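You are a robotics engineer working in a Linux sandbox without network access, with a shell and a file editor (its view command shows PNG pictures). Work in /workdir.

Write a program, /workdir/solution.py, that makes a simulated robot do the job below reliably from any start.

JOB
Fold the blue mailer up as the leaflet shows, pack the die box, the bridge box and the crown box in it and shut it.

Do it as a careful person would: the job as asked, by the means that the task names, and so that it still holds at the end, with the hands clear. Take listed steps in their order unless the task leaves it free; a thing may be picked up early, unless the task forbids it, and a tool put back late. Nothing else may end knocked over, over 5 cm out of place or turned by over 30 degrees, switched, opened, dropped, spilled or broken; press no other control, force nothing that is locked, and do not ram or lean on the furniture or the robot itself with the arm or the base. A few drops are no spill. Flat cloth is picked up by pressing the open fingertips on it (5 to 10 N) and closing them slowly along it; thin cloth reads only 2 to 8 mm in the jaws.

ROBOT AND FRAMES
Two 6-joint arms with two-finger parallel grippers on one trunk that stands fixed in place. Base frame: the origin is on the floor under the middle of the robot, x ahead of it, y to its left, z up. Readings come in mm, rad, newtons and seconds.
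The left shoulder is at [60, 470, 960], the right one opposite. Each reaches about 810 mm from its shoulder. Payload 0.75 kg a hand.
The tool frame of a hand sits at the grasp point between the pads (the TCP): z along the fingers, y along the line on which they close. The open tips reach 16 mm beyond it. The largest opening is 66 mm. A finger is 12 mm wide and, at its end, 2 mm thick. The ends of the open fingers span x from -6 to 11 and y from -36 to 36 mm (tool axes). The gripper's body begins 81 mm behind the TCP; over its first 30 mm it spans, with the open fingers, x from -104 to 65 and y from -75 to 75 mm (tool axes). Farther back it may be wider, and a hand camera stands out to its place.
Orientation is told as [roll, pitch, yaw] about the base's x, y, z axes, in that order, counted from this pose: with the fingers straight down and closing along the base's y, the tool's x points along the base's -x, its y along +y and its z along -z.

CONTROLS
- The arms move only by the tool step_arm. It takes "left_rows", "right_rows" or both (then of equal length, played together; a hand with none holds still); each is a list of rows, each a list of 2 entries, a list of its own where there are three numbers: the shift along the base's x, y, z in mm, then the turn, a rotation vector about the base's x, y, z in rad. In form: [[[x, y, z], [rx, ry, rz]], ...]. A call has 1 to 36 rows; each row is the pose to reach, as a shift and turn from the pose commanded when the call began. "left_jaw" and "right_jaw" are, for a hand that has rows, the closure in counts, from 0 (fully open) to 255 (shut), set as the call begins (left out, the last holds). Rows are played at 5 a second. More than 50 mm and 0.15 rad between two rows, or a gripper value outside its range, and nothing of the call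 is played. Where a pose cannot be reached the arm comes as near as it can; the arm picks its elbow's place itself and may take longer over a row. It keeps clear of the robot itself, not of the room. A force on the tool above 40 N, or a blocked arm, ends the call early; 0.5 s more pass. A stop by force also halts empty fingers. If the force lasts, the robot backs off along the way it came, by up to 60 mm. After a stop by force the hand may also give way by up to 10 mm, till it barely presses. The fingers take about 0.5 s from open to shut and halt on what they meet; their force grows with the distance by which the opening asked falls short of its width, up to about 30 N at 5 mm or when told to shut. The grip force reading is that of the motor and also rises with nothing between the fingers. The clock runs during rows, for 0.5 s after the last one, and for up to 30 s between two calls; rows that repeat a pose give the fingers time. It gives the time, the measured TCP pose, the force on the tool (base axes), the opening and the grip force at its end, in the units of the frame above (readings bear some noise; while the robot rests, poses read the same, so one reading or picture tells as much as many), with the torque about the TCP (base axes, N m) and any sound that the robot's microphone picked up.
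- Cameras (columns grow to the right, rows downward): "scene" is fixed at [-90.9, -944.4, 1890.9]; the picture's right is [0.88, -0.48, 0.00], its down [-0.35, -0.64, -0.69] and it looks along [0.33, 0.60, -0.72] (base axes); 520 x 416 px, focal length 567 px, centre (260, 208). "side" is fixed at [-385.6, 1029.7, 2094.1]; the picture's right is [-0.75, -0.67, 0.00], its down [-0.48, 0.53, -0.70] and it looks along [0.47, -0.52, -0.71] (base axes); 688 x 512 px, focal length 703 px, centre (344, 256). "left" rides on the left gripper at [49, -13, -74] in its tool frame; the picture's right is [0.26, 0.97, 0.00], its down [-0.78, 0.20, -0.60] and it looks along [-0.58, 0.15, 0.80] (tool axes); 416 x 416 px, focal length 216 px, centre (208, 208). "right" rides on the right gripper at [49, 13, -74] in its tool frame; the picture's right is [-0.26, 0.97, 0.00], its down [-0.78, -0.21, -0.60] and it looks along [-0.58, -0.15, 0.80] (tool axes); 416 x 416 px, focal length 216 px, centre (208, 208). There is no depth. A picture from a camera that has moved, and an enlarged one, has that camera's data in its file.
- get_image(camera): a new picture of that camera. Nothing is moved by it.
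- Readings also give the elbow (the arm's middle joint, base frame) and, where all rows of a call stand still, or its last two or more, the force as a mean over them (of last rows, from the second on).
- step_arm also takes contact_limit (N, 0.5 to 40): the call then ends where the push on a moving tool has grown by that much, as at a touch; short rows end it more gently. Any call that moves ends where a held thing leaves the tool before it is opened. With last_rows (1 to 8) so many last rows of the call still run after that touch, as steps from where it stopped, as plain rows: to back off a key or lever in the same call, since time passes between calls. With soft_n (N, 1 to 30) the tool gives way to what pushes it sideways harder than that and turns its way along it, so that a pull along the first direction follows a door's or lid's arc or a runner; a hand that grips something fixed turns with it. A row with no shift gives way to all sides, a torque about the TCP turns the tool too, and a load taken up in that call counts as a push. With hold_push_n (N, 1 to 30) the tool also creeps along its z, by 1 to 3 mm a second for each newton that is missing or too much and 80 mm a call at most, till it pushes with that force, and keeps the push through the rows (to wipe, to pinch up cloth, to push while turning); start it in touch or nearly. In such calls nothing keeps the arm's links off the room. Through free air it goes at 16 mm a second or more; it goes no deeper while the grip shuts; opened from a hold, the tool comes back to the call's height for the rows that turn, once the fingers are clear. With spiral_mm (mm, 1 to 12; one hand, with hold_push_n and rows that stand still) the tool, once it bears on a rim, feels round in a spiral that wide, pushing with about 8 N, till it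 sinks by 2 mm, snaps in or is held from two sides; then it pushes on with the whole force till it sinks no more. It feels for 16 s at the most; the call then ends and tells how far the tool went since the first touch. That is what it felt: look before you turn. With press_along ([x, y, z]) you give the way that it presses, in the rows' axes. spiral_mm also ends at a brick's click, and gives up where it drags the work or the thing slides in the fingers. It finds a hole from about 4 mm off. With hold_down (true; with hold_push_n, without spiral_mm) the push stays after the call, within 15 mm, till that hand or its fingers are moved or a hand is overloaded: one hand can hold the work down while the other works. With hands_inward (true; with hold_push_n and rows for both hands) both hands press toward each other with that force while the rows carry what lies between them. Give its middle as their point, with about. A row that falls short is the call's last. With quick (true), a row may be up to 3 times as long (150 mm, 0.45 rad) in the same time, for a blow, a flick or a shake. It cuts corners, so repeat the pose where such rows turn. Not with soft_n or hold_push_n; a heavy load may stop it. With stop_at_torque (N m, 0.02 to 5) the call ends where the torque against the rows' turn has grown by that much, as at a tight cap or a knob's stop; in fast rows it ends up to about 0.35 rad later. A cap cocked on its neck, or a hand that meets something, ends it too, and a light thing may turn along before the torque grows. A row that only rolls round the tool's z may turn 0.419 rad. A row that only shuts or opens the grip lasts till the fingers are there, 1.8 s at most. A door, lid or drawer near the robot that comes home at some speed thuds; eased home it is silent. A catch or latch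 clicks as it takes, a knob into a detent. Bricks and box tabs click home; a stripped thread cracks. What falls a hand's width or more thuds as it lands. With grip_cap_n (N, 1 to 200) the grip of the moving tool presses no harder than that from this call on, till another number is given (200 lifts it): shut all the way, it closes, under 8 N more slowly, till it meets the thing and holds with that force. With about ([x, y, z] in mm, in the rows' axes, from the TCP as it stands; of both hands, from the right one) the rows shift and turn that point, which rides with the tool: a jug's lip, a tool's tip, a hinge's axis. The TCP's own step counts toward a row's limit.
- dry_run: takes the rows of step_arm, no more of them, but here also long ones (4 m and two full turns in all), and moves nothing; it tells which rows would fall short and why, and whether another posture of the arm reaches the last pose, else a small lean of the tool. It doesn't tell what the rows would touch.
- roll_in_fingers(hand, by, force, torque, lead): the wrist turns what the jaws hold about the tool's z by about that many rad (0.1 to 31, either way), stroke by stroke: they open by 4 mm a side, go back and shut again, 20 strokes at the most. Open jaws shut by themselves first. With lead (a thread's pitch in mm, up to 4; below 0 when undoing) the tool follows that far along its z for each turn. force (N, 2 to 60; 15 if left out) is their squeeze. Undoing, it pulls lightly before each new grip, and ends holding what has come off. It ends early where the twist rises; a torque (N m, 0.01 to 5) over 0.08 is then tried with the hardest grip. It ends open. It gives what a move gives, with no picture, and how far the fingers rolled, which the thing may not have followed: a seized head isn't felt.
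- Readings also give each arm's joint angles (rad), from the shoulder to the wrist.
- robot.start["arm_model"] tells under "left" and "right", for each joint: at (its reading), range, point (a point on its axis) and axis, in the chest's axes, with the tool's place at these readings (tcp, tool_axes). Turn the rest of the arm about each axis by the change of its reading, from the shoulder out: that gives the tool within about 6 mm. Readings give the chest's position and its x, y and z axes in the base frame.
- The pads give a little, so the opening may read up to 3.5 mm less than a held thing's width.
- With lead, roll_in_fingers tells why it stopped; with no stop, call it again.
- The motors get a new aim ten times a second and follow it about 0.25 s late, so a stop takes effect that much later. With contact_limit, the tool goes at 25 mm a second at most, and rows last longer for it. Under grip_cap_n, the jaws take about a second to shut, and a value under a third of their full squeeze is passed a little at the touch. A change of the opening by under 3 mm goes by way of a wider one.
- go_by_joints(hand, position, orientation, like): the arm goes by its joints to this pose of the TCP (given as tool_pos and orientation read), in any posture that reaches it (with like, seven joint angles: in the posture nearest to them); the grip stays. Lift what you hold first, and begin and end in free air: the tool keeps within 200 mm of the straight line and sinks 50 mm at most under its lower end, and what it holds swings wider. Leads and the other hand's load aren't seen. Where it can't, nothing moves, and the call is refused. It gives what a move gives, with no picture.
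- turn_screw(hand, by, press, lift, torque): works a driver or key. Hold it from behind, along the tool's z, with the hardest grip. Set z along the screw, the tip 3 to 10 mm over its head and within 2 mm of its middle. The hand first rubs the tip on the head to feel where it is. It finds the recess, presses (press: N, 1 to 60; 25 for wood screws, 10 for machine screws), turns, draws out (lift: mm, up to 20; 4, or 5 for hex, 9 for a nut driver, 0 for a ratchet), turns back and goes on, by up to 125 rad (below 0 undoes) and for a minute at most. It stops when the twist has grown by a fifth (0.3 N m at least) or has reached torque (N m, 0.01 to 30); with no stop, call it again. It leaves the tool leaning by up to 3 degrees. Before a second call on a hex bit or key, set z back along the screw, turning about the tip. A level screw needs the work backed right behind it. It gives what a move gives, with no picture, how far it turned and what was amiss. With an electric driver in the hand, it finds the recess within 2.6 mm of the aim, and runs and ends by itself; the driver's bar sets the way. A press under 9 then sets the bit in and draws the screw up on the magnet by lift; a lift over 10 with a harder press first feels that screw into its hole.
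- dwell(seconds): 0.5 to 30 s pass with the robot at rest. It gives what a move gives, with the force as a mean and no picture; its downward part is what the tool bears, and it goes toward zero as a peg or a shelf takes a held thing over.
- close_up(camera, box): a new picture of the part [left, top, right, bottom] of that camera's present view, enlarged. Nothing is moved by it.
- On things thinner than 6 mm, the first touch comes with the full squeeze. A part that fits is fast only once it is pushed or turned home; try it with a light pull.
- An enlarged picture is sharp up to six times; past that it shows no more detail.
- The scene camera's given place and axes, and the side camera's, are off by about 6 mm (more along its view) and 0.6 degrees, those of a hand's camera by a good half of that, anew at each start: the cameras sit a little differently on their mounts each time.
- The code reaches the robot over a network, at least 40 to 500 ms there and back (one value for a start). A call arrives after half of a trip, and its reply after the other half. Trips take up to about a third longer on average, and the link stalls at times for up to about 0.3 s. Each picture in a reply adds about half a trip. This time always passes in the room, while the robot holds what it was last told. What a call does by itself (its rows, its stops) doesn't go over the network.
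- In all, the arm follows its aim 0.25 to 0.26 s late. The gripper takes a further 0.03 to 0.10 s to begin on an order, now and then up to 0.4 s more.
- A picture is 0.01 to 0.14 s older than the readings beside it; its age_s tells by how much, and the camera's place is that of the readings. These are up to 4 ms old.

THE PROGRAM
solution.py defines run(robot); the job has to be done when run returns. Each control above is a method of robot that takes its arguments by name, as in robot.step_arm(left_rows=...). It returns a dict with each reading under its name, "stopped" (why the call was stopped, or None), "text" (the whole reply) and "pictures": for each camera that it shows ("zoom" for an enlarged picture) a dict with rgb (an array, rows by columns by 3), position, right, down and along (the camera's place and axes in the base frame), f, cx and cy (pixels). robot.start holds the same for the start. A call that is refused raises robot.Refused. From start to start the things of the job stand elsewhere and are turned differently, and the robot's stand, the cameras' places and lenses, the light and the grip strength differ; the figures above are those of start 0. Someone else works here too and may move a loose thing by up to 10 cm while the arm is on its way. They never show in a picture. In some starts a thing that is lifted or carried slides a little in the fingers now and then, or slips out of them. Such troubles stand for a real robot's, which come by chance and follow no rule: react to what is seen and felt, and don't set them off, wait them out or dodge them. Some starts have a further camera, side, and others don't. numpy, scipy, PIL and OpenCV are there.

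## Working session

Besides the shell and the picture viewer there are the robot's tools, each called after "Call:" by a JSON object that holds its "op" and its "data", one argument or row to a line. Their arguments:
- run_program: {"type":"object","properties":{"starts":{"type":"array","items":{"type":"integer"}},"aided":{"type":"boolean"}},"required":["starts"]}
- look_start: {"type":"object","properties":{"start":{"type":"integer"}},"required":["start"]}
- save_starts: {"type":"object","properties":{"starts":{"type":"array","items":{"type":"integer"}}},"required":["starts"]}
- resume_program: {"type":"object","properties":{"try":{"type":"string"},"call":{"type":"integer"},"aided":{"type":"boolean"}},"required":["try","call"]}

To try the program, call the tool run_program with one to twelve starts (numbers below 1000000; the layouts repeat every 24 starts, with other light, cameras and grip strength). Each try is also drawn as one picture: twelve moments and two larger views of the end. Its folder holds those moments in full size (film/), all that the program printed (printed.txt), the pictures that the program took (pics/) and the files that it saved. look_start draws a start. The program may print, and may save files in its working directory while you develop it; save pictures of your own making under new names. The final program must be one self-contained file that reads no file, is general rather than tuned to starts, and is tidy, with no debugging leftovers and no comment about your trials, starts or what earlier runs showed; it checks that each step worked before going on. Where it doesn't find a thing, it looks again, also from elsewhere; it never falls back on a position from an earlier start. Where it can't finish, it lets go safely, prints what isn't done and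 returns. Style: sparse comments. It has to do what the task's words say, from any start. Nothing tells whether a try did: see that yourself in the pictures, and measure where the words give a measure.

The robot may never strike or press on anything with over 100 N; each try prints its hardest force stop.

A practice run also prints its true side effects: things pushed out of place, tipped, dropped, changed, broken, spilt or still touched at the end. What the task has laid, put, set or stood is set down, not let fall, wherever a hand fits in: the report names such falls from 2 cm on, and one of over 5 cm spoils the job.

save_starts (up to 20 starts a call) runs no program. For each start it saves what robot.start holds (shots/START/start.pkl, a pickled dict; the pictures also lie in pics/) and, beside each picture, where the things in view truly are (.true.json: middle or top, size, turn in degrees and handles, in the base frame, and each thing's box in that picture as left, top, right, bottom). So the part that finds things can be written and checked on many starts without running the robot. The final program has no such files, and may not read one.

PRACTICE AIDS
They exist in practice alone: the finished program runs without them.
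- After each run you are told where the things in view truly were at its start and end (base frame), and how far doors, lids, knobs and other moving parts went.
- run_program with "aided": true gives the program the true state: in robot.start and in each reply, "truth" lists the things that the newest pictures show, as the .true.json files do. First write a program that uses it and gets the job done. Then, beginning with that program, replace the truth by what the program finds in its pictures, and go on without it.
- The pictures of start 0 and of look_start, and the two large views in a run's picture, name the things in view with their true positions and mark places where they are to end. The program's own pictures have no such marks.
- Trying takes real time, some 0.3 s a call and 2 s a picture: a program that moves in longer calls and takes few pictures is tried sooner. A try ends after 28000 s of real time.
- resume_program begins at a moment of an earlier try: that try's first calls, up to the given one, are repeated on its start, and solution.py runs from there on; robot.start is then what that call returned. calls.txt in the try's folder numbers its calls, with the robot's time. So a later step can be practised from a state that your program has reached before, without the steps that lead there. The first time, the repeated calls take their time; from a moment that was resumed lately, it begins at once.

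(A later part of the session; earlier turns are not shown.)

```bash
cd /workdir && cat src/model.py | sed -n 1,154p
```

```text
# ---------------------------------------------------------------- the mailer
# Mailer axes: u toward the lid, v to the left, w up from the card's middle plane.
TABLE = 740.0
CARD = 3.0
HALF_U, HALF_V, WALL = 56.5, 88.25, 65.0


def _mirror(half):
    return half + [(u, -v) for u, v in reversed(half)]


def _arc(u, v, r, a0, a1, n):
    return [(u + r * np.cos(a), v + r * np.sin(a)) for a in np.radians(np.linspace(a0, a1, n))]


def _panels():
    """name: (parent, a point on the crease, direction away from it, outline)"""
    ear = [(59.9, 85), (59.9, 133.7), (63.5, 137.3), (103.3, 137.3), (117.2, 113.1), (119.7, 85)]
    wing = [(125.0, 76.7), (126.5, 86.6), (129.9, 96.5), (135.8, 105.8), (144.8, 114.5), (156.4, 124),
            (169.7, 133.4), (204.5, 133.4), (225.0, 76.7)]
    out = {
        'base': (None, (0, 0), (1, 0), _mirror([(-HALF_U, HALF_V), (HALF_U, HALF_V)])),
        'front': ('base', (-HALF_U, 0), (-1, 0), _mirror([(-121.5, 86), (-HALF_U, 86)])),
        'back': ('base', (HALF_U, 0), (1, 0), _mirror([(HALF_U, 86), (121.5, 86)])),
        'lid': ('back', (121.5, 0), (1, 0), _mirror([(121.5, 78), (231.3, 78)])),
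        'tuck': ('lid', (231.3, 0), (1, 0), _mirror([(231.3, 72.7)] + _arc(268.5, 50.7, 22, 90, 0, 5))),
    }
    for s in (1, -1):
        def side(points, su=1):
            return [(su * u, s * v) for u, v in points]
        out['front_ear', s] = ('front', (0, 85 * s), (0, s), side(ear, -1))
        out['back_ear', s] = ('back', (0, 85 * s), (0, s), side(ear))
        out['wing', s] = ('lid', (0, 76.7 * s), (0, s), side(wing))
        out['outer', s] = ('base', (0, HALF_V * s), (0, s),
                           side([(-58, HALF_V), (-58, 153.25), (58, 153.25), (58, HALF_V)]))
        out['top', s] = (('outer', s), (0, 153.25 * s), (0, s),
                         side([(-53.8, 153.25), (-53.8, 160.25), (53.8, 160.25), (53.8, 153.25)]))
        out['inner', s] = (('top', s), (0, 160.25 * s), (0, s),
                           side([(-53.8, 160.25), (-50.8, 223.2), (50.8, 223.2), (53.8, 160.25)]))
    return out


PANELS = _panels()
NAMES = list(PANELS)
INDEX = {n: i for i, n in enumerate(NAMES)}
PARENT = [INDEX.get(PANELS[n][0], -1) for n in NAMES]
PIVOT = np.array([[*PANELS[n][1], 0] for n in NAMES], float)
AXIS = np.cross([[*PANELS[n][2], 0] for n in NAMES], [0, 0, 1.0])
OUTLINE = [np.array(PANELS[n][3], float) for n in NAMES]
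MOVES = np.eye(len(NAMES), dtype=bool)
for _i in range(1, len(NAMES)):
    MOVES[_i] |= MOVES[PARENT[_i]]


def _inside(i, uv, margin=0.0):
    """Which of these points of the flat blank lie in panel i, grown by margin."""
    a = OUTLINE[i]
    e = np.roll(a, -1, 0) - a
    n = np.column_stack([e[:, 1], -e[:, 0]]) / np.linalg.norm(e, axis=1)[:, None]
    n *= np.sign(((a - a.mean(0)) * n).sum(1))[:, None]
    return (uv @ n.T - (a * n).sum(1) < margin).all(-1)


def _edge_samples(step=4.0):
    """Rows of panel, u, v, outward normal, and the crease that the edge lies on (0 for a cut edge)."""
    rows = []

    def add(i, a, b, centre, sign=1):
        a, b = np.asarray(a, float), np.asarray(b, float)
        length = np.linalg.norm(b - a)
        n = np.array([b[1] - a[1], a[0] - b[0]]) / length
        n *= sign * np.sign(n @ (a - centre))
        count = max(1, int(length / step))
        for t in (np.arange(count) + 0.5) / count:
            p = a + t * (b - a)
            crease = 0
            for j in range(len(NAMES)):
                if sign > 0 and (PARENT[j] == i or PARENT[i] == j) and _inside(j, (p + 0.7 * n)[None])[0]:
                    crease = max(i, j)
            notch = NAMES[i] == 'front' and p[0] < -121 and abs(p[1]) < 12
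            tab = abs(p[1]) > 223 and 17 < abs(p[0]) < 42
            if not notch and not tab:
                rows.append([i, *p, *n, crease])

    for i, poly in enumerate(OUTLINE):
        for a, b in zip(poly, np.roll(poly, -1, 0)):
            add(i, a, b, poly.mean(0))
    for su in (1, -1):
        for sv in (1, -1):
            slot = np.array([(18, 79), (41.6, 79), (41.6, 83.3), (18, 83.3)]) * [su, sv]
            for a, b in zip(slot, np.roll(slot, -1, 0)):
                add(0, a, b, slot.mean(0), -1)
    notch = _arc(-121.5, 0, 10.5, -75, 75, 6)
    for a, b in zip(notch, notch[1:]):
        add(INDEX['front'], a, b, np.array([-121.5, 0]), -1)
    return np.array(rows)


EDGES = _edge_samples()
_grid = np.mgrid[-120:292:9, -220:224:9].reshape(2, -1).T
SURFACE = [np.vstack([_grid[_inside(i, _grid)], EDGES[EDGES[:, 0] == i, 1:3]]) for i in range(len(NAMES))]


class Mailer:
    """The mailer's pose and the angles of its creases."""

    def __init__(self, x, y, yaw):
        self.p = np.array([x, y, TABLE + CARD / 2])
        self.R = turn([0, 0, yaw])
        self.angle = np.zeros(len(NAMES))

    def copy(self):
        return copy.deepcopy(self)

    def __getitem__(self, name):
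        return np.degrees(self.angle[INDEX[name]])

    def __setitem__(self, name, degrees):
        self.angle[INDEX[name]] = np.radians(degrees)

    @property
    def yaw(self):
        return np.arctan2(self.R[1, 0], self.R[0, 0])

    def at(self, u, v, w):
        return self.p + self.R @ [u, v, w]

    def local(self, point):
        return (point - self.p) @ self.R

    def frames(self):
        Rs, ps = [self.R], [self.p]
        folds = Rotation.from_rotvec(AXIS * self.angle[:, None]).as_matrix()
        for i in range(1, len(NAMES)):
            R = Rs[PARENT[i]] @ folds[i]
            ps.append(ps[PARENT[i]] + (Rs[PARENT[i]] - R) @ PIVOT[i])
            Rs.append(R)
        return np.array(Rs), np.array(ps)

    def on(self, name, u, v, w=0.0):
        """Where a point of the flat blank now is."""
        Rs, ps = self.frames()
        return ps[INDEX[name]] + Rs[INDEX[name]] @ [u, v, w]

    def folded(self, angles):
        other = self.copy()
        for name, degrees in angles.items():
            other[name] = degrees
        return other

    def cloud(self, without=()):
        """Points all over the card."""
        return np.vstack([p + uv[:0 if name in without else None] @ R[:, :2].T
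                          for name, uv, R, p in zip(NAMES, SURFACE, *self.frames())])
```

```bash
cd /workdir && sed -n 290,512p src/job.py
```

```text
                   for grasp in (flatwise(heading, roll) for roll in rolls)]
        before, first, *poses = plan(self.arrange(arm, options, plan, 6, [name, *touch], holds))[0]
        start = self.entry(arm, *before, width)
        if np.linalg.norm(start - before[0]) > 1: print('     entry', round(np.linalg.norm(start - before[0])))
        self.travel(arm, start, before[1], width)
        self.move({arm: [first, poses[0]]}, speed=70)
        self.settle(arm, within=2)
        self.grip(arm, 0)
        if arm.width < 0.7:
            raise Trouble(f'the pinch missed the {name}')
        return [(*pose, m) for pose, m in zip(poses, states)]

    def carry(self, arm, steps, speed=80):
        self.move({arm: [(p, R) for p, R, _ in steps]}, speed=speed)
        self.mailer = steps[-1][2].copy()
        self.probe_all(arm, self.mailer)

    def between(self, start, end, steps):
        """States of the mailer on the way from some crease angles to others."""
        return [self.mailer.folded({name: start.get(name, self.mailer[name]) * (1 - t) + end[name] * t for name in end})
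                for t in np.linspace(0, 1, steps + 1)]

    def slide(self, m, x, y, yaw):
        """States of the mailer on the way to another place."""
        states, spin = [], (yaw - m.yaw + np.pi) % (2 * np.pi) - np.pi
        for t, up in ((0, 0), (0.05, 2), (0.5, 2), (1, 2), (1, 0)):
            states.append(m.copy())
            states[-1].p, states[-1].R = m.p + np.r_[t * ([x, y] - m.p[:2]), up], turn(t * spin * UP) @ m.R
        return states

    def shift(self, arm, *place):
        """Slides the mailer to this place by its front wall or, failing that, by its ear or a locked side."""
        m, holds = self.mailer, []
        if m['front'] > 50:
            holds.append((arm, 'front', [(-101, v) for v in (25, -25, 45)], (0, -15, 15, -30, 30), ()))
        if m['outer', 1] < 60:
            holds.append((arm, HANDLE, [(95, 115)], (-90, -75, -105, -60, -120, -135, -150), ()))
        for hand in self.arms:
            if m['outer', hand.side] > 80:
                holds.append((hand, ('outer', hand.side), [(u, 136 * hand.side) for u in (-15, -35)],
                              [-90 * hand.side + k for k in ANY_SIDE], side_parts(hand.side)))
        for hand, name, spots, headings, touch in holds:
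            states = self.slide(m.folded({'front': max(80, m['front'])} if name == 'front' else {}), *place)
            with contextlib.suppress(NoWay):
                self.carry(hand, self.take(hand, name, spots, headings, states, (), touch, 30 if name == 'front' else 36))
                self.unpinch(hand)
                return {'front': m['front']}
        raise NoWay('no hand can get hold of the mailer')

    def twist_ear(self, arm, s, most, holds):
        """Pinches a front ear from above and turns it this far; it springs back about half of the way."""
        ear, leaned, rest = ('front_ear', s), self.mailer['front'], 0.565 * (most - 14 * np.sign(most))
        states = self.between({'front': 88}, {'front': 88, ear: most}, 8)
        steps = self.take(arm, ear, [(-100, 123 * s)], (0, -15 * s, 15 * s), states, holds, ['front'], width=26)
        self.carry(arm, steps)
        self.carry(arm, [step for step in steps[::-1] if abs(step[2][ear] - most) < abs(rest - most) + 8])
        self.unpinch(arm, 16, 35)
        return {ear: rest, 'front': max(leaned, 80 * (most < 0))}

    def hook(self, arm, s):
        """Pinches a side by its inner wall and lifts the outer wall with it."""
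        inner, top, outer = ('inner', s), ('top', s), ('outer', s)
        self.mailer[inner] = min(self.mailer[inner] + 20, max(self.mailer[inner], 55))
        for bent in (50, 38, 26):
            states = self.between({}, {outer: 4, inner: 80}, 2) + self.between({outer: 4, inner: 80}, {outer: 92, inner: bent}, 5)[1:]
            states.append(self.mailer.folded({outer: 47, inner: 42}))
            try:
                steps = self.take(arm, inner, [(0, 205 * s)], [-90 * s + k for k in ANY_SIDE], states, (),
                                  [top, ('front_ear', s), ('back_ear', s)], 58)
            except NoWay:
                continue
            print('   hook', bent)
            self.carry(arm, steps, 60)
            self.unpinch(arm)
            return {outer: 45, inner: 40}
        raise NoWay('the side wall is out of reach')

    def push_round(self, arm, flap):
        """Pushes a standing ear or wing round against its wall with the shut fingers."""
        m, (kind, s) = self.mailer, flap
        angles = np.r_[m[flap] - 18, np.linspace(m[flap], 176, int((176 - m[flap]) / 22) + 1)]
        rim, spot = EDGES[EDGES[:, 0] == INDEX[flap], 1:3], {'front_ear': -101, 'back_ear': 97, 'wing': 178}[kind]
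        give = np.interp(angles, (m[flap], m[flap] + 20, 176), (0, 8, -11)) * (kind == 'wing')
        states = [m.folded({flap: angle, 'lid': m['lid'] + bend}) for angle, bend in zip(angles, give)]

        def plan(R):
            poses = []
            for state in states:
                axes, origin = (part[INDEX[flap]] for part in state.frames())
                p = origin + axes @ [spot, 122 * s, -CARD / 2 - 3]
                while finger_gap(origin + rim @ axes[:, :2].T, p, R, 0) < 1.5:
                    p = p - axes[:, 2]
                poses.append((p, R))
            return poses, [m] + states[1:]

        if kind == 'front_ear':
            options = leaning(arm, m.R[:, 0], (0, 6, 12, 18), [s * k for k in (15, 25, 5, 35)])
        else:
            best = 65 if kind == 'back_ear' else 55
            options = [(abs(k - best) + abs(dip - 33) + abs(roll) / 20, pointing(np.degrees(m.yaw) - s * k, dip, roll))
                       for k in (35, 45, 55, 65, 75) for dip in (16, 22, 28, 35, 45) for roll in (0, 45, -45, 90, -90, 135, -135)]
        poses = plan(self.arrange(arm, options, plan, 0, [flap, PANELS[flap][0]]))[0]
        p, R = poses[0]
        self.travel(arm, p - 35 * R[:, 2], R, 0)
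        self.move({arm: poses}, speed=60, rest=1)
        self.glimpse('pushed', arm, flap, 'lid', 'back')
        self.move({arm: poses[:-5:-1] + [(poses[-4][0] - 70 * R[:, 2], R)]}, speed=80)
        return {flap: 90}

    def steady(self, arm, *place):
        """Takes the mailer to this place by one end of its front wall, and keeps it there."""
        s, front = arm.side, 84 if self.mailer['outer', -1] > 80 else 87
        states = self.slide(self.mailer.folded({'front': front}), *place)
        self.carry(arm, self.take(arm, 'front', [(-102, 54 * s), (-101, 48 * s)], [-s * k for k in (30, 40, 20, 10)], states, (),
                                  width=26, rolls=[90 + 90 * s]))
        p, R = arm.aim
        self.move({arm: [(p - UP, R, -6 * UP)]})
        self.holder = arm
        return {'front': front}

    def fold_tuck(self, arm):
        """Folds the tuck flap no further than it has to go: its spring is what keeps the lid shut."""
        s, states = arm.side, self.between({}, {'lid': -4, 'tuck': 95}, 6)
        steps = self.take(arm, 'tuck', [(258, 58 * s)], [-s * k for k in (90, 100, 80, 110, 70)], states, width=40)
        self.carry(arm, steps)
        self.glimpse('tuck', arm, 'tuck', 'lid', 'back')
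        self.carry(arm, steps[:2:-1])
        self.unpinch(arm, 24, 40)
        return {'tuck': 47, 'lid': 0}

    def pin(self, arm):
        """Holds the mailer down by the ridge of a side, clear of the wing."""
        m, s = self.mailer, arm.side

        def plan(R):
            p = m.at(0, 83.5 * s, WALL + 1.5) + sole(R)
            return [(p + 10 * UP, R), (p - UP, R)], [m, m]

        options = leaning(arm, -s * m.R[:, 1], (38, 32, 45, 55), (0, 10, -10, 20, -20))
        above, on = plan(self.arrange(arm, options, plan, 0, [*side_parts(s), ('wing', s)]))[0]
        self.travel(arm, *above, 0)
        self.settle(arm)
        self.move({arm: [(*on, -4 * UP), (*on, -19 * UP)]}, speed=20)
        self.glimpse('pinned', arm, 'lid', 'back')
        self.holder = arm

    def shut(self, arm):
        """The front finger leads the tuck flap in behind the front wall; then the rear one presses the lid down."""
        self.pin(self.other(arm))
        m, back = self.mailer, self.mailer.R[:, 0]
        level, start = 180 - m['back'], m['lid']
        way = [(start, m['tuck'] - 22), (start, m['tuck']), (start + 4, max(66, m['tuck']))]
        way += [(level - gape, tuck) for gape, tuck in ((78, 74), (66, 77), (55, 83), (45, 93), (38, 102), (29, 101), (22, 97)) if level - gape > start + 8]
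        states = [m.folded({'lid': lid, 'tuck': tuck}) for lid, tuck in way]

        def plan(R):
            poses = []
            for state in states:
                tip = state.on('tuck', 231.3 + 43, 10, -CARD / 2)
                axes, origin = (part[INDEX['lid']] for part in state.frames())
                for lean in range(0, 30, 2):
                    pose = behind(tip + sole(R), turn(np.radians(lean) * np.cross(back, UP)) @ R, back, OPEN)
                    if (origin - (2 * pose[0] - tip - 2 * sole(R))) @ axes[:, 2] > CARD / 2:
                        break
                poses.append(pose)
            poses.append(behind(m.at(-50, 10, WALL + 5) + sole(R), turn(np.radians(-3) * np.cross(back, UP)) @ R, back, OPEN))
            return poses, [m] + states[1:] + [m.folded({'lid': level - 3, 'tuck': 85})]

        options = leaning(arm, back, (0,), (0, 8, -8, 16))
        poses = plan(self.arrange(arm, options, plan, OPEN, ['tuck', 'lid', 'front']))[0]
        self.travel(arm, *poses[0], OPEN)
        for done, (pose, (lid, tuck)) in enumerate(zip(poses[1:], way[1:] + [(level, 0)]), 1):
            push = np.interp(level - lid, (0, 22, 38, 55), (0, 3, 2, 0)) * back - (1.5 if tuck else 4) * UP
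            self.move({arm: [(*pose, push)]}, speed=40)
            self.glimpse('in', arm, 'lid', 'tuck', 'back')
            if 30 < level - lid < 70:
                self.settle(arm, within=2.5)
                self.glimpse('settled', arm, 'lid', 'tuck', 'back')
            if jammed := np.linalg.norm(arm.p - pose[0]) > 13:
                break
        # A lid that is not down is wedged between the fingers, and comes free only the way it went in.
        p, R = pose
        self.move({arm: poses[done::-1] if jammed else [(p + 10 * UP, R), (p + 150 * UP - 50 * back, R)]}, speed=80)
        self.glimpse('free', arm, 'lid', 'tuck')
        self.let_go(self.holder)
        self.stand_back(self.holder)
        self.holder = None
        self.guesses = [{'lid': level - 1, 'tuck': 81}, {'lid': 48, 'tuck': 58}, {'lid': 25, 'tuck': 65}]
        return self.guesses[0]

    def press_lid(self, arm):
        m = self.mailer
        R = pointing(bearing(m.p - arm.shoulder), 80)
        height = max(WALL, m.local(m.on('lid', 210, 0))[2] - 6)
        self.press(arm, m.at(-25, 0, height) + sole(R), R, HOLDING, 7)
        self.glimpse('press', arm, 'lid', 'tuck', 'front', 'back')
        self.let_go(arm, 40)
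        self.done.add('lid pressed')
        return {'lid': 180 - m['back']}

    def raise_back(self, arm):
        """Raises the back wall by its ear. From now on the lid's weight would tip the blank, so it stays in a hand."""
        for most, ear in itertools.product((84, 78, 72, 66), (80, 72)):
            try:
                self.carry(arm, self.take(arm, HANDLE, [(99, 116)], (-105, -115, -125, -135, -145),
                                          self.between({HANDLE: ear}, {'back': most, HANDLE: ear}, 6), BASE_HOLDS))
                break
            except NoWay:
                continue
        else:
            raise NoWay('the back ear is out of reach')
        p, R = arm.aim
        self.move({arm: [(p - UP, R, -4 * UP)]})
        self.holder = arm
        self.glimpse('raised', arm, 'back', 'front', HANDLE)
        self.guesses = [{'back': most, HANDLE: ear}]
        return self.guesses[0]

    def take_back(self, arm):
        """Pinches the raised back wall; the hand that held it brings it nearer if need be, and then lets go."""
        m, giver = self.mailer, self.holder
        states = [m.folded({'back': a}) for a in (m['back'], 68, 87)]
        try:
```

```bash
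cd /workdir && cat src/arm.py; cat mockall.py; cat fr.sh
```

```text
# ---------------------------------------------------------------- the arms
TOOL_DOWN = np.diag([-1.0, 1, -1])
TIP = np.array([3.2, 0, 16.0])
OPEN = 66.0


def _spin(axis, a):
    c, s = np.cos(a), np.sin(a)
    return np.array({'x': [[1, 0, 0], [0, c, -s], [0, s, c]], 'y': [[c, 0, s], [0, 1, 0], [-s, 0, c]],
                     'z': [[c, -s, 0], [s, c, 0], [0, 0, 1]]}[axis])


def pointing(heading, dip=90, roll=0):
    """Tool axes with the fingers at this heading and dip; without roll they close level, across the heading."""
    heading, dip, roll = np.radians([heading, dip, roll])
    return _spin('z', heading) @ _spin('y', dip - np.pi / 2) @ TOOL_DOWN @ _spin('z', roll)


# The hand's body as blocks (low and high corner), from the fingertips: slide rail, both cameras, wrist.
BLOCKS = np.array([((-22, -78, -127), (22, 78, -97)), ((22, -20, -110), (62, 20, -82)),
                   ((-108, -22, -161), (-30, 22, -116)), ((-30, -30, -230), (30, 30, -127))], float)
BODY = np.array([(x, y, z) for low, high in BLOCKS
                 for x in np.linspace(low[0], high[0], 3) for y in np.linspace(low[1], high[1], 2 + int(high[1] / 20))
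                 for z in np.linspace(low[2], high[2], 2 + int((high[2] - low[2]) / 40))])


def hand_points(p, R, width):
    fingers = [(x * (5 + 0.345 * d), s * (width / 2 + y), -d) for d in (0, 15, 30, 50, 70)
               for x in (-1, 1) for s in (1, -1) for y in (0.1 * d, 2.2 + 0.43 * d)]
    return p + np.vstack([BODY, fingers]) @ R.T


def body_gap(points, p, R):
    local = ((points - p) @ R)[:, None]
    return np.sqrt((np.maximum(np.maximum(BLOCKS[:, 0] - local, local - BLOCKS[:, 1]), 0) ** 2).sum(2).min(initial=1e6))


def finger_gap(points, p, R, width):
    x, y, z = ((points - p) @ R).T
    d, y = np.clip(-z, 0, 72), np.abs(y) - width / 2
    outside = [np.abs(x) - 5 - 0.345 * d, np.maximum(0.1 * d - y, y - 2.2 - 0.43 * d), np.maximum(z, -97 - z)]
    return np.sqrt((np.maximum(outside, 0) ** 2).sum(0).min(initial=1e6))


class Arm:
    """One arm. Joints: azimuth, shoulder, elbow, forearm roll, wrist pitch, wrist roll.

    Its poses are those of the point midway between the fingertips, corrected by the calibration."""
    LOW = np.array([-3.0, -1.7, 0.55, -2.95, 0.25, -2.95])
    HIGH = np.array([3.0, 1.2, 3.0, 2.95, 2.1, 2.95])
    STIFFNESS = np.array([43, 265, 227, 10.4, 37, 10.4])
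    UPPER, FORE, HAND = 305.94, 300.0, 199.7
    BEND = np.arctan2(60, 300)
    FLANGE = np.array([[0, 0, 1.0], [0, 1, 0], [-1, 0, 0]])

    def __init__(self, name, start):
        self.name, self.side = name, 1 if name == 'left' else -1
        self.shoulder = np.array(start['chest position']) + [60, 470 * self.side, 0]
        self.offset, self.mount, self.load = np.zeros(6), np.zeros(6), None
        self.limits = np.delete(start['arm_model'][name]['range'], 2, 0).T + [[0.004], [-0.004]]
        self.read(start)
        self.restart(self.tool(self.q))

    def read(self, reply):
        s = -self.side
        self.q = np.array(reply[self.name + '_joint angles'])[[0, 1, 3, 4, 5, 6]] * [s, 1, 1, s, 1, s]
        self.width = reply[self.name + '_grip_width']
        self.told = (np.array(reply[self.name + '_tool_pos']),
                     Rotation.from_euler('xyz', reply[self.name + '_orientation']).as_matrix() @ TOOL_DOWN)

    def restart(self, sent):
        self.sent, self.goal = sent, self.q.copy()
        self.way, self.trim, self.force = np.zeros(6), np.zeros(6), np.zeros(3)

    def slacken(self):
        self.restart(self.told)
        self.sent = self.command(self.q, self.force)

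    def chain(self, q):
        """Elbow, wrist and the tool's axes."""
        R = _spin('z', q[0])
        elbow = self.shoulder + R @ _spin('y', q[1] + self.BEND)[:, 2] * self.UPPER
        R = R @ _spin('y', q[1] + q[2] - np.pi / 2)
        return elbow, elbow + R[:, 0] * self.FORE, R @ _spin('x', q[3]) @ _spin('y', q[4]) @ _spin('x', q[5]) @ self.FLANGE

    def tool(self, q):
        _, wrist, R = self.chain(q)
        return wrist + R[:, 2] * self.HAND, R

    def pose(self, q):
        p, R = self.tool(q + self.offset)
        return p + R @ TIP, R

    @property
    def p(self):
        return self.pose(self.q)[0]

    @property
    def R(self):
        return self.pose(self.q)[1]

    @property
    def aim(self):
        return self.pose(self.goal)

    def swing(self, R):
        return np.linalg.norm(rotvec(R @ self.aim[1].T))

    def joints(self, p, R):
        d = p - R @ TIP - R[:, 2] * self.HAND - self.shoulder
        a, b, reach = self.UPPER, self.FORE, np.linalg.norm(d)
        lift = np.arccos(np.clip((a * a + reach * reach - b * b) / (2 * a * reach), -1, 1))
        bend = np.arccos(np.clip((reach * reach - a * a - b * b) / (2 * a * b), -1, 1))
        q = [np.arctan2(d[1], d[0]), np.arctan2(np.hypot(d[0], d[1]), d[2]) - lift - self.BEND, bend + self.BEND]
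        W = (_spin('z', q[0]) @ _spin('y', q[1] + q[2] - np.pi / 2)).T @ R @ self.FLANGE.T
        wrist = [np.arctan2(W[1, 0], -W[2, 0]), np.arccos(np.clip(W[0, 0], -1, 1)), np.arctan2(W[0, 1], W[0, 2])]
        return np.array(q + wrist) - self.offset

    def room(self, poses):
        """How far, in rad, these poses in a row stay from the joints' limits."""
        q = np.unwrap([self.joints(*pose[:2]) for pose in poses], axis=0)
        return min((q - self.LOW).min(), (self.HIGH - q).min())

    def torque(self, q, force):
        here = self.pose(q)[0]
        return np.array([(self.pose(q + 1e-3 * e)[0] - here) @ force for e in np.eye(6)])

    def command(self, q, force):
        """Takes q as the next goal; gives the pose to ask for, allowing for sag, friction and a force to exert."""
        elbow, wrist, R = self.chain(q)
        out = np.array([np.cos(q[0]), np.sin(q[0]), 0])
        upper, fore, hand = (elbow - self.shoulder) @ out, (wrist - elbow) @ out, R[:, 2] @ out
        sag = np.array([0, 0.0564 * upper + 0.0386 * fore + 2.84 * hand, 0.0273 * fore + 2 * hand, 0, 0, 0])
        sag[3:5] = 5 * np.hypot(*R[:2, 2]) * np.array([0, np.cos(q[3])])
        friction = np.array([5.4, 0.5 + 0.53 * abs(sag[1]), 6.9, 2.5, 2.2, 5.0])
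        spring = self.torque(q, force) / self.STIFFNESS if force.any() else 0
        self.way = np.clip(self.way + (q - self.goal) / 0.0015, -1, 1)
        self.trim *= np.exp(-np.abs(q - self.goal) / 0.15)
        self.goal, self.force = q, force
        return self.tool(np.clip(q + (self.way * friction - sag) / 1000 + spring + self.trim, *self.limits))

    def between(self, a, b, t):
        """The pose at share t of the way between two sets of joint angles."""
        (p0, R0), (p1, R1) = self.pose(a), self.pose(b)
        if np.abs(b - a)[3:].max() < 0.8:
            R = turn(t * rotvec(R1 @ R0.T)) @ R0
        else:
            R = self.pose(a + t * (b - a))[1]
        return p0 + t * (p1 - p0), R

    def balls(self):
        elbow, wrist, _ = self.chain(self.q + self.offset)
        hand = hand_points(self.p, self.R, self.width)
        links = np.vstack([np.linspace(self.shoulder, elbow, 10), np.linspace(elbow, wrist, 10)])
        return [(links, 75), (hand[:len(BODY)], 30), (hand[len(BODY):], 16)]

    def camera(self, picture):
        """Where the hand's camera is said to sit, in tool axes."""
        p, R = self.told
        axes = np.column_stack([picture['right'], picture['down'], picture['along']])
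        return (np.array(picture['position']) - p) @ R, Rotation.from_matrix(R.T @ axes).as_matrix()


def counts(width):
    return int(np.interp(width, [0, 0.5, 4, 14, 25, 45, 56, OPEN], [255, 250, 240, 200, 160, 80, 40, 0]))


class Body:
    """Both arms, moved along fingertip poses (place, axes) or (place, axes, force to exert)."""

    def __init__(self, robot):
        self.robot, self.clicks = robot, 0
        self.left, self.right = self.arms = [Arm(name, robot.start) for name in ('left', 'right')]

    def call(self, control, **arguments):
        try:
            reply = getattr(self.robot, control)(**arguments)
        except self.robot.Refused as refusal:
            raise Trouble(f'{control} was refused: {refusal}') from None
        self.clicks += reply.get('text', '').count('click')
        if 'left_tool_pos' in reply:
            for arm in self.arms:
                arm.read(reply)
        return reply

    def jump(self, arm, p, R):
        """Goes by the joints, in free air; afterwards the commanded pose is known for sure."""
        q = arm.joints(p, R)
        p, R = arm.tool(q)
        s = -arm.side
        self.call('go_by_joints', hand=arm.name, position=p.tolist(), like=np.insert(q * [s, 1, 1, s, 1, s], 2, 0).tolist(),
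                  orientation=Rotation.from_matrix(R @ TOOL_DOWN).as_euler('xyz').tolist())
        arm.restart((p, R))

    def move(self, paths, speed=140, jaws=None, rest=0, **options):
        """paths: for each arm a list of poses; the arms go through theirs in step. jaws: openings in mm."""
        plans = {arm: [] for arm in paths}
        for k in range(max(map(len, paths.values()))):
            legs, rows = {}, 1
            for arm, path in paths.items():
                p, R, *force = path[min(k, len(path) - 1)]
                q0, f0 = plans[arm][-1] if plans[arm] else (arm.goal, arm.force)
                q = arm.joints(np.asarray(p, float), R)
                if np.linalg.norm(arm.pose(q)[0] - p) > 3:
                    raise Trouble(f'the {arm.name} arm cannot reach {np.round(p)}')
                legs[arm] = q0, q, f0, np.array(force[0] if force else np.zeros(3), float)
                probes = [arm.between(q0, q, t) for t in np.linspace(0, 1, 5)]
                swing = 4 * max(np.linalg.norm(rotvec(b[1] @ a[1].T)) for a, b in zip(probes, probes[1:]))
                rows = max(rows, swing / min(0.115, speed / 700), np.linalg.norm(p - probes[0][0]) / (speed / 5),
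                           np.linalg.norm(legs[arm][3] - f0) / 4)
            rows = int(np.ceil(rows))
            for arm, (q0, q, f0, f) in legs.items():
                plans[arm] += [(arm.joints(*arm.between(q0, q, t)), f0 + t * (f - f0)) for t in np.arange(1, rows + 1) / rows]
        poses = {arm: [arm.command(*step) for step in plan + plan[-1:] * rest] for arm, plan in plans.items()}
        options.update({arm.name + '_jaw': counts(width) for arm, width in (jaws or {}).items()})
        self.play(poses, options)

    def play(self, poses, options):
        def gap(a, b):
            return max(np.linalg.norm(a[0] - b[0]) / 48, np.linalg.norm(rotvec(a[1] @ b[1].T)) / 0.145)

        while any(poses.values()):
            rows, last = {arm: [] for arm in poses}, {arm: arm.sent for arm in poses}
            for _ in range(36):
                if not any(poses.values()) or any(r and np.linalg.norm(r[-1][1]) > 2.8 for r in rows.values()):
                    break
                share = 1 / np.ceil(max(gap(poses[arm][0], last[arm]) for arm in poses) + 1e-9)
                for arm in poses:
                    (p0, R0), (p, R) = last[arm], poses[arm].pop(0) if share == 1 else poses[arm][0]
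                    p, R = last[arm] = p0 + share * (p - p0), turn(share * rotvec(R @ R0.T)) @ R0
                    rows[arm].append([(p - arm.sent[0]).tolist(), rotvec(R @ arm.sent[1].T).tolist()])
            reply = self.call('step_arm', **{arm.name + '_rows': rows[arm] for arm in rows}, **options)
            short = [key for key in reply if 'out of reach' in key or 'short' in key]
            for arm in poses:
                arm.sent = last[arm]
            if reply['stopped']:
                self.recover(poses)
                raise Stopped(f"a move was cut short: {reply['stopped']}")
            for arm in poses:
                if short and np.linalg.norm(arm.p - arm.aim[0]) > 20 and np.linalg.norm(arm.told[0] - arm.sent[0]) > 20:
                    arm.slacken()
                    raise Stopped(f'a move was cut short: {short[0]}')

    def recover(self, moving):
        """A stop takes the push off both hands; one that was only holding the work gets it back."""
        holding = {arm: [(*arm.aim, arm.force)] for arm in self.arms if arm not in moving and arm.force.any()}
        for arm in self.arms:
            arm.slacken()
        if holding:
            self.move(holding, speed=40)

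    def settle(self, *arms, within=1.2):
        """Works off what the joints still lack of their goals."""
        for _ in range(3):
            poses = {}
            for arm in arms:
                if np.linalg.norm(arm.p - arm.aim[0]) > within:
                    lack = arm.goal - arm.q
                    off = np.abs(lack) > 0.0012
                    onward = np.sign(lack) * arm.way > 0.5
                    arm.trim += np.clip(lack, -0.03, 0.03) * (off & onward)
                    arm.way = np.where(off, np.sign(lack), arm.way)
                    poses[arm] = [arm.command(arm.goal, arm.force)]
            if not poses:
                break
            self.play(poses, {})

    def grip(self, arm, width, **options):
        self.move({arm: [(*arm.aim, arm.force)]}, jaws={arm: width}, rest=1, **options)


import sys
src_=open('mock.py').read().replace("G['run'](robot)\n","").replace("G['run'](robot)","")
exec(src_); L_=pickle.load(open('layouts.pkl','rb'))
import base64,zlib
BLOB=base64.b64encode(zlib.compress(open('runs/105_start0/state_cal.pkl','rb').read()))
for s in [int(a) for a in sys.argv[1:]] or range(24):
    robot.__init__(); b=G['X'].__new__(G['X']).restore(robot,BLOB); l=L_[s]; b.peek=lambda *a,**k:0
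    for a in b.arms: a.offset=a.offset*float(os.environ.get('OFF',0)); a.restart(a.tool(a.q))
    b.mailer=G['Mailer'](*l['mailer'][:2],np.radians(l['mailer'][2]))
    b.blocks={k:G['Block'](k,(*c,740 if k=='board' else 745),np.radians(y)) for k,(c,y) in l['blocks'].items()}
    buf=io.StringIO()
    with contextlib.redirect_stdout(buf):
        try:
            b.lay_out(*l['bounds'][::2]); exec(os.environ.get('X','')); b.work(); res='ok'
        except Exception as e:
            res=repr(e)
            if not isinstance(e,G['Trouble']): import traceback; traceback.print_exc()
    t=buf.getvalue(); open(f'mock{s}.txt','w').write(t)
    last='';w={}
    for line in t.split('\n'):
        if line[:1].isalpha(): last=line
        if 'MOCK' in line: w.setdefault(last[:28],set()).add(' '.join(line.split()[3:7])[:30])
    [w.pop(k,0) for k in ('shut the lid','lock the left side','lock the right side','bring the mailer to the boxe')]
    print(s,res,round(robot.t),{k:n for k,n in b.tries.items() if (n>1 or 'board' in k) and 'inner' not in k and 'let go' not in k and 'steady' not in k},{k:list(v)[:2] for k,v in w.items()},flush=True)
for r in runs/$1_*; do [ -f $r/log.txt ] && awk -v r=$(basename $r) '/^[a-z]/{if(f){print r, prev0, "|", ch, "|", last; f=0}} /^  saw/{last=$0; prev=$5" "$6" "$7" "$8} /^fold the front wall/{f=1; ch=""; prev0=prev} f&&/other at/{ch=$0}' $r/log.txt; done | sed -E 's/ +/ /g; s/saw z[0-9]+ #[0-9]+ t[0-9]+//; s/>\[[^]]*\] x\[[^]]*\] other at//; s/ x\[[^]]*\] gap [0-9]+//; s/e\[[^]|]*\] [-0-9.]+ [0-9.]+//; s/[0-9]*_start//; s/ e\[[^|]*\|/|/; s/left //' | cut -c1-150
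```

```bash
cd /workdir && cp -r src src_ctx20 && for n in 114 116 117; do echo == $n; bash fr.sh $n; done
```

```text
== 114
10 [411.2 143.8] 5.7| z[0.16, 0.34, -0.93][ 20. -135. 8.8] z[0.05, 0.71, -0.71] |  [416.3 144.2] 4.1  fr=68(65)
11 [420.4 147.2] 2.0| z[0.26, 0.0, -0.97][ 40. -75. 5.] z[-0.02, 0.71, -0.71] |  [420. 148.2] 2.4  fr=29(14)
11 [420. 148.2] 2.4| z[0.26, 0.0, -0.97][ 40. -75. 5.] z[-0.01, 0.71, -0.71] |  [423. 149.2] 1.4  fr=70(68)
13 [405.9 149.9] 9.5| z[0.15, 0.5, -0.85][ 20. -135. 5.3] z[0.11, 0.76, -0.64] |  [410.4 150.9] 8.0  fr=69(66)
16 [409.3 146.2] 8.7| z[0.16, 0.34, -0.93][ 20. -135. 8.8] z[0.09, 0.7, -0.71] |  [412.7 149. ] 7.6  fr=70
17 [404.8 149.5] 5.3| |  [404.8 149.5] 5.3  fr=20
17 [412.4 152.1] 7.9| z[0.17, 0.17, -0.97][ 20. -135. 5.3] z[0.09, 0.76, -0.64] |  [438.7 152.8] -0.9  fr=40
17 [413.9 151.3] 7.7| z[0.26, 0.0, -0.97][ 20. -135. 4.7] z[0.07, 0.64, -0.77] |  [420.2 152.5] 5.9  fr=70(68)
18 [410.1 148.7] 5.1| z[0.17, 0.17, -0.97][ 20. -135. 5.] z[0.04, 0.71, -0.71] |  [417.2 149.5] 3.4  fr=69(66)
20 [407. 150.1] 8.0| |  [407. 150.1] 8.0 
20 [412.6 151.7] 7.7| z[0.16, 0.34, -0.93][ 20. -135. 8.8] z[0.08, 0.7, -0.71] |  [414.1 151.6] 7.2  fr=70(68)
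22 [411.3 152.6] 9.3| z[0.17, 0.17, -0.97][ 20. -135. 5.3] z[0.1, 0.76, -0.64] |  [416. 152.4] 7.8  fr=69(67)
23 [411.6 146.5] 10.1| z[0.17, 0.17, -0.97][ 20. -135. 5.3] z[0.12, 0.76, -0.64] |  [415.3 147. ] 8.7  fr=70(68)
24 [410.1 150.8] 7.4| z[0.17, 0.17, -0.97][ 20. -135. 5.] z[0.07, 0.7, -0.71] |  [411.1 152.1] 7.0  fr=70(67)
27 [412.7 148.7] 2.9| z[0.17, -0.0, -0.98][ 45. -60. 9.4] z[-0.02, 0.77, -0.64] |  [423.8 151.2] -3.2  fr=66(64)
31 [406.8 150.7] 8.1| z[0.09, 0.0, -1.0][ 20. -135. 4.7] z[0.07, 0.64, -0.77] |  [421.5 151.7] 3.3  fr=61
31 [421.5 151.7] 3.3| z[0.26, 0.0, -0.97][ 30. -110. 5.3] z[0.01, 0.77, -0.64] |  [421.8 151.7] 3.3  fr=46
31 [421.8 151.7] 3.3| z[0.26, 0.0, -0.97][ 30. -110. 5.3] z[0.01, 0.77, -0.64] |  [421.5 151.5] 3.3  fr=71
== 116
10 [416. 145.7] 10.9| z[0.26, -0.0, -0.97][ 20. -135. 5.] z[0.13, 0.7, -0.71] |  [415.8 145.2] 10.9  fr=70(68)
11 [418.6 146.8] 9.0| z[0.26, 0.0, -0.97][ 20. -135. 5.] z[0.1, 0.7, -0.71] |  [420.9 150.5] 8.6  fr=70(67)
17 [404.8 149.4] 6.3| |  [404.8 149.4] 6.3  fr=21
17 [411.9 152.1] 7.8| z[0.17, 0.17, -0.97][ 20. -135. 5.3] z[0.08, 0.76, -0.64] |  [439. 152.3] -1.3  fr=40
17 [417.2 151. ] 8.1 | z[0.26, 0.0, -0.97][ 20. -135. 4.7] z[0.08, 0.64, -0.77] |  [421.7 153.4] 6.8  fr=71
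25 [415.8 146.2] 11.6| z[0.25, 0.17, -0.95][ 20. -135. 5.] z[0.14, 0.69, -0.71] |  [422.2 148.4] 9.8  fr=68(65)
27 [406.6 151.9] 7.8| |  [406.6 151.9] 7.8 
27 [411. 153.7] 8.0| z[0.16, 0.34, -0.93][ 20. -135. 8.8] z[0.08, 0.7, -0.71] |  [411. 153.7] 8.0 
27 [415.9 151. ] 7.8 | z[0.25, 0.17, -0.95][ 20. -135. 5.] z[0.08, 0.7, -0.71] |  [464.5 149.7] -3.7  fr=31
27 [415. 153.2] 7.8| z[0.17, -0.0, -0.98][ 20. -135. 4.7] z[0.07, 0.64, -0.77] |  [416.6 153.7] 7.9  fr=32(13)
27 [416.6 153.7] 7.9| z[0.25, 0.17, -0.95][ 20. -135. 5.] z[0.08, 0.7, -0.71] |  [448.5 153.2] -2.9  fr=38
27 [415.2 152.7] 8.0| z[0.26, -0.0, -0.97][ 20. -135. 4.7] z[0.07, 0.64, -0.77] |  [447.6 152.3] -2.6  fr=40
31 [421.9 148.6] 9.7| z[0.26, 0.0, -0.97][ 20. -135. 5.] z[0.11, 0.7, -0.71] |  [449.3 148.3] 0.6  fr=38
31 [405.8 150.4] 8.1| z[0.09, 0.0, -1.0][ 20. -135. 4.7] z[0.07, 0.64, -0.77] |  [412.8 151.1] 6.2  fr=69(66)
38 [407.9 150.2] 8.3| z[0.15, 0.5, -0.85][ 20. -135. 5.3] z[0.09, 0.76, -0.64] |  [416.5 151. ] 5.3  fr=68(65)
43 [410.5 155.7] 11.0| z[0.17, 0.17, -0.97][ 20. -135. 5.3] z[0.13, 0.76, -0.64] |  [416.2 156.2] 9.1  fr=69(66)
45 [406.6 149.7] 9.8| z[0.15, 0.5, -0.85][ 20. -135. 5.3] z[0.11, 0.76, -0.64] |  [413.2 149.9] 7.6  fr=70(67)
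48 [417.5 148.6] 8.5| z[0.26, 0.0, -0.97][ 20. -135. 4.7] z[0.09, 0.64, -0.77] |  [428.4 152.4] 5.5  fr=60
48 [416. 149.2] 7.9| z[0.26, 0.0, -0.97][ 20. -135. 4.7] z[0.08, 0.64, -0.77] |  [418.1 150.5] 7.9  fr=70(67)
51 [418.9 154.5] 11.4| z[0.26, -0.0, -0.97][ 20. -135. 5.] z[0.13, 0.69, -0.71] |  [424.9 155.5] 9.9  fr=32(10)
51 [424.9 155.5] 9.9| z[0.26, -0.0, -0.97][ 20. -135. 5.] z[0.11, 0.7, -0.71] |  [436.5 156.2] 6.2  fr=70(64)
== 117
26 [415.3 142.8] 9.7| z[0.17, 0.0, -0.98][ 20. -175. 3.6] z[0.22, 0.36, -0.91] |  [419.2 143.6] 8.6  fr=70(68)
27 [409.7 149.3] 4.9| z[0.17, 0.17, -0.97][ 20. -175. 4.] z[0.22, 0.45, -0.87] |  [411.6 149.5] 4.8  fr=33(10)
27 [411.6 149.5] 4.8| z[0.17, -0.0, -0.98][ 20. -175. 3.6] z[0.18, 0.38, -0.91] |  [464.3 138.2] -11.9  fr=31(22)
27 [412.6 153.8] 8.1| z[0.17, -0.0, -0.98][ 20. -175. 3.6] z[0.21, 0.37, -0.91] |  [467.1 145.3] -8.7  fr=31(22)
27 [412.8 152.6] 8.0| z[0.17, -0.0, -0.98][ 20. -175. 3.6] z[0.21, 0.37, -0.91] |  [414.6 153.6] 8.0  fr=31(10)
27 [414.6 153.6] 8.0| z[0.17, -0.0, -0.98][ 20. -175. 3.6] z[0.21, 0.37, -0.91] |  [465.5 149.3] -7.4  fr=31(22)
27 [414.2 152.2] 7.9| z[0.17, 0.0, -0.98][ 20. -175. 3.6] z[0.21, 0.37, -0.91] |  [415.2 152.3] 7.7  fr=31(10)
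27 [415.2 152.3] 7.7| z[0.25, 0.17, -0.95][ 20. -175. 3.6] z[0.21, 0.37, -0.91] |  [416.2 153. ] 7.7  fr=33(10)
27 [416.2 153. ] 7.7 | z[0.25, 0.17, -0.95][ 20. -175. 3.6] z[0.21, 0.37, -0.91] |  [472.6 144.2] -10.5  fr=33(17)
28 [416.9 146.9] 11.5| z[0.17, -0.0, -0.98][ 20. -175. 3.6] z[0.24, 0.35, -0.91] |  [421.4 147.5] 10.6  fr=69(67)
29 [412.7 146.7] 2.1| z[0.26, 0.0, -0.97][ 20. -175. 3.6] z[0.16, 0.39, -0.91] |  [447.4 142.5] -8.0  fr=37
29 [410.6 151.1] 8.1| z[0.17, 0.0, -0.98][ 20. -175. 3.6] z[0.21, 0.37, -0.91] |  [445.2 150.2] -1.9  fr=40
29 [412.7 150.3] 8.3| z[0.25, 0.17, -0.95][ 20. -175. 3.6] z[0.21, 0.37, -0.91] |  [450. 148.5] -2.7  fr=40
29 [411.7 149.5] 8.0| z[0.25, 0.17, -0.95][ 20. -175. 3.6] z[0.21, 0.37, -0.91] |  [447.4 149. ] -2.8  fr=41
29 [412.3 150.4] 8.0| z[0.25, 0.17, -0.95][ 20. -175. 3.6] z[0.21, 0.37, -0.91] |  [448.9 149.6] -2.9  fr=41
29 [414.8 150. ] 8.1 | z[0.26, 0.0, -0.97][ 20. -175. 3.6] z[0.21, 0.37, -0.91] |  [450.3 148.6] -2.4  fr=41
29 [412.5 150. ] 8.1 | z[0.26, 0.0, -0.97][ 20. -175. 3.6] z[0.21, 0.37, -0.91] |  [449.9 147.6] -3.0  fr=41
29 [415.3 149.5] 8.2| z[0.26, 0.0, -0.97][ 20. -175. 3.6] z[0.21, 0.37, -0.91] |  [450.7 148.1] -2.2  fr=41
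30 [422.6 149. ] 7.1 | z[0.26, 0.0, -0.97][ 20. -175. 3.6] z[0.21, 0.37, -0.91] |  [453.9 147.9] -2.3  fr=34
30 [415.1 150.5] 8.1| z[0.25, 0.17, -0.95][ 20. -175. 3.6] z[0.21, 0.37, -0.91] |  [451.3 149.7] -2.6  fr=37
30 [413.8 151. ] 8.2 | z[0.25, 0.17, -0.95][ 20. -175. 3.6] z[0.21, 0.37, -0.91] |  [449.2 149.1] -2.7  fr=39
30 [412.8 150.5] 8.1| z[0.25, 0.17, -0.95][ 20. -175. 3.6] z[0.21, 0.37, -0.91] |  [446.7 148.1] -2.5  fr=41
30 [413.4 151.5] 8.1| z[0.26, -0.0, -0.97][ 20. -175. 3.6] z[0.21, 0.37, -0.91] |  [449.8 150.8] -2.9  fr=41
30 [412.2 151.3] 7.8| z[0.25, 0.17, -0.95][ 20. -175. 3.6] z[0.21, 0.37, -0.91] |  [446.6 150.7] -2.6  fr=42
30 [414.4 149.4] 8.1| z[0.26, -0.0, -0.97][ 20. -175. 3.6] z[0.21, 0.37, -0.91] |  [450.5 147.4] -3.0  fr=42
30 [415.1 150.1] 8.2| z[0.26, -0.0, -0.97][ 20. -175. 3.6] z[0.21, 0.37, -0.91] |  [450.8 147.7] -3.2  fr=42
32 [418. 161.3] 3.9| z[0.26, 0.0, -0.97][ 20. -175. 4.4] z[0.4, 0.41, -0.82] |  [422.7 163.8] 3.1  fr=69(67)
33 [406.3 144.5] 8.8| z[0.15, 0.5, -0.85][ 20. -175. 5.] z[0.36, 0.61, -0.71] |  [411.2 146. ] 7.4  fr=69(66)
36 [412.3 162.4] 7.0| z[0.17, 0.0, -0.98][ 20. -175. 3.6] z[0.19, 0.38, -0.91] |  [419.1 163.9] 5.3  fr=68(65)
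39 [409.6 153.8] 8.2| z[0.15, 0.5, -0.85][ 20. -175. 5.] z[0.35, 0.62, -0.71] |  [416.8 154.2] 6.0  fr=68(66)
43 [411.9 148.2] 10.2| z[0.17, 0.17, -0.97][ 20. -175. 3.6] z[0.22, 0.36, -0.91] |  [416.9 148.3] 8.8  fr=69(67)
45 [407.4 152.3] 7.8| z[0.15, 0.5, -0.85][ 20. -175. 5.] z[0.34, 0.62, -0.71] |  [414.2 152.7] 5.6  fr=69(66)
48 [415.9 150.8] 6.2| z[0.25, 0.17, -0.95][ 20. -175. 3.6] z[0.2, 0.37, -0.91] |  [450.3 147.6] -4.5  fr=35
48 [410.8 149.3] 7.5| z[0.17, 0.0, -0.98][ 20. -175. 3.6] z[0.2, 0.37, -0.91] |  [443.8 148. ] -2.6  fr=39
48 [410.7 148.7] 7.9| z[0.17, 0.0, -0.98][ 20. -175. 3.6] z[0.21, 0.37, -0.91] |  [442.3 147.6] -2.0 
48 [411.7 150.5] 7.8| z[0.25, 0.17, -0.95][ 20. -175. 3.6] z[0.21, 0.37, -0.91] |  [446.7 150.1] -2.4  fr=43
48 [412.7 150.9] 7.9| z[0.26, 0.0, -0.97][ 20. -175. 3.6] z[0.21, 0.37, -0.91] |  [447.5 151. ] -2.4  fr=45
48 [411.5 149.4] 7.9| z[0.26, 0.0, -0.97][ 20. -175. 3.6] z[0.21, 0.37, -0.91] |  [418.9 150.1] 5.9  fr=67(64)
```

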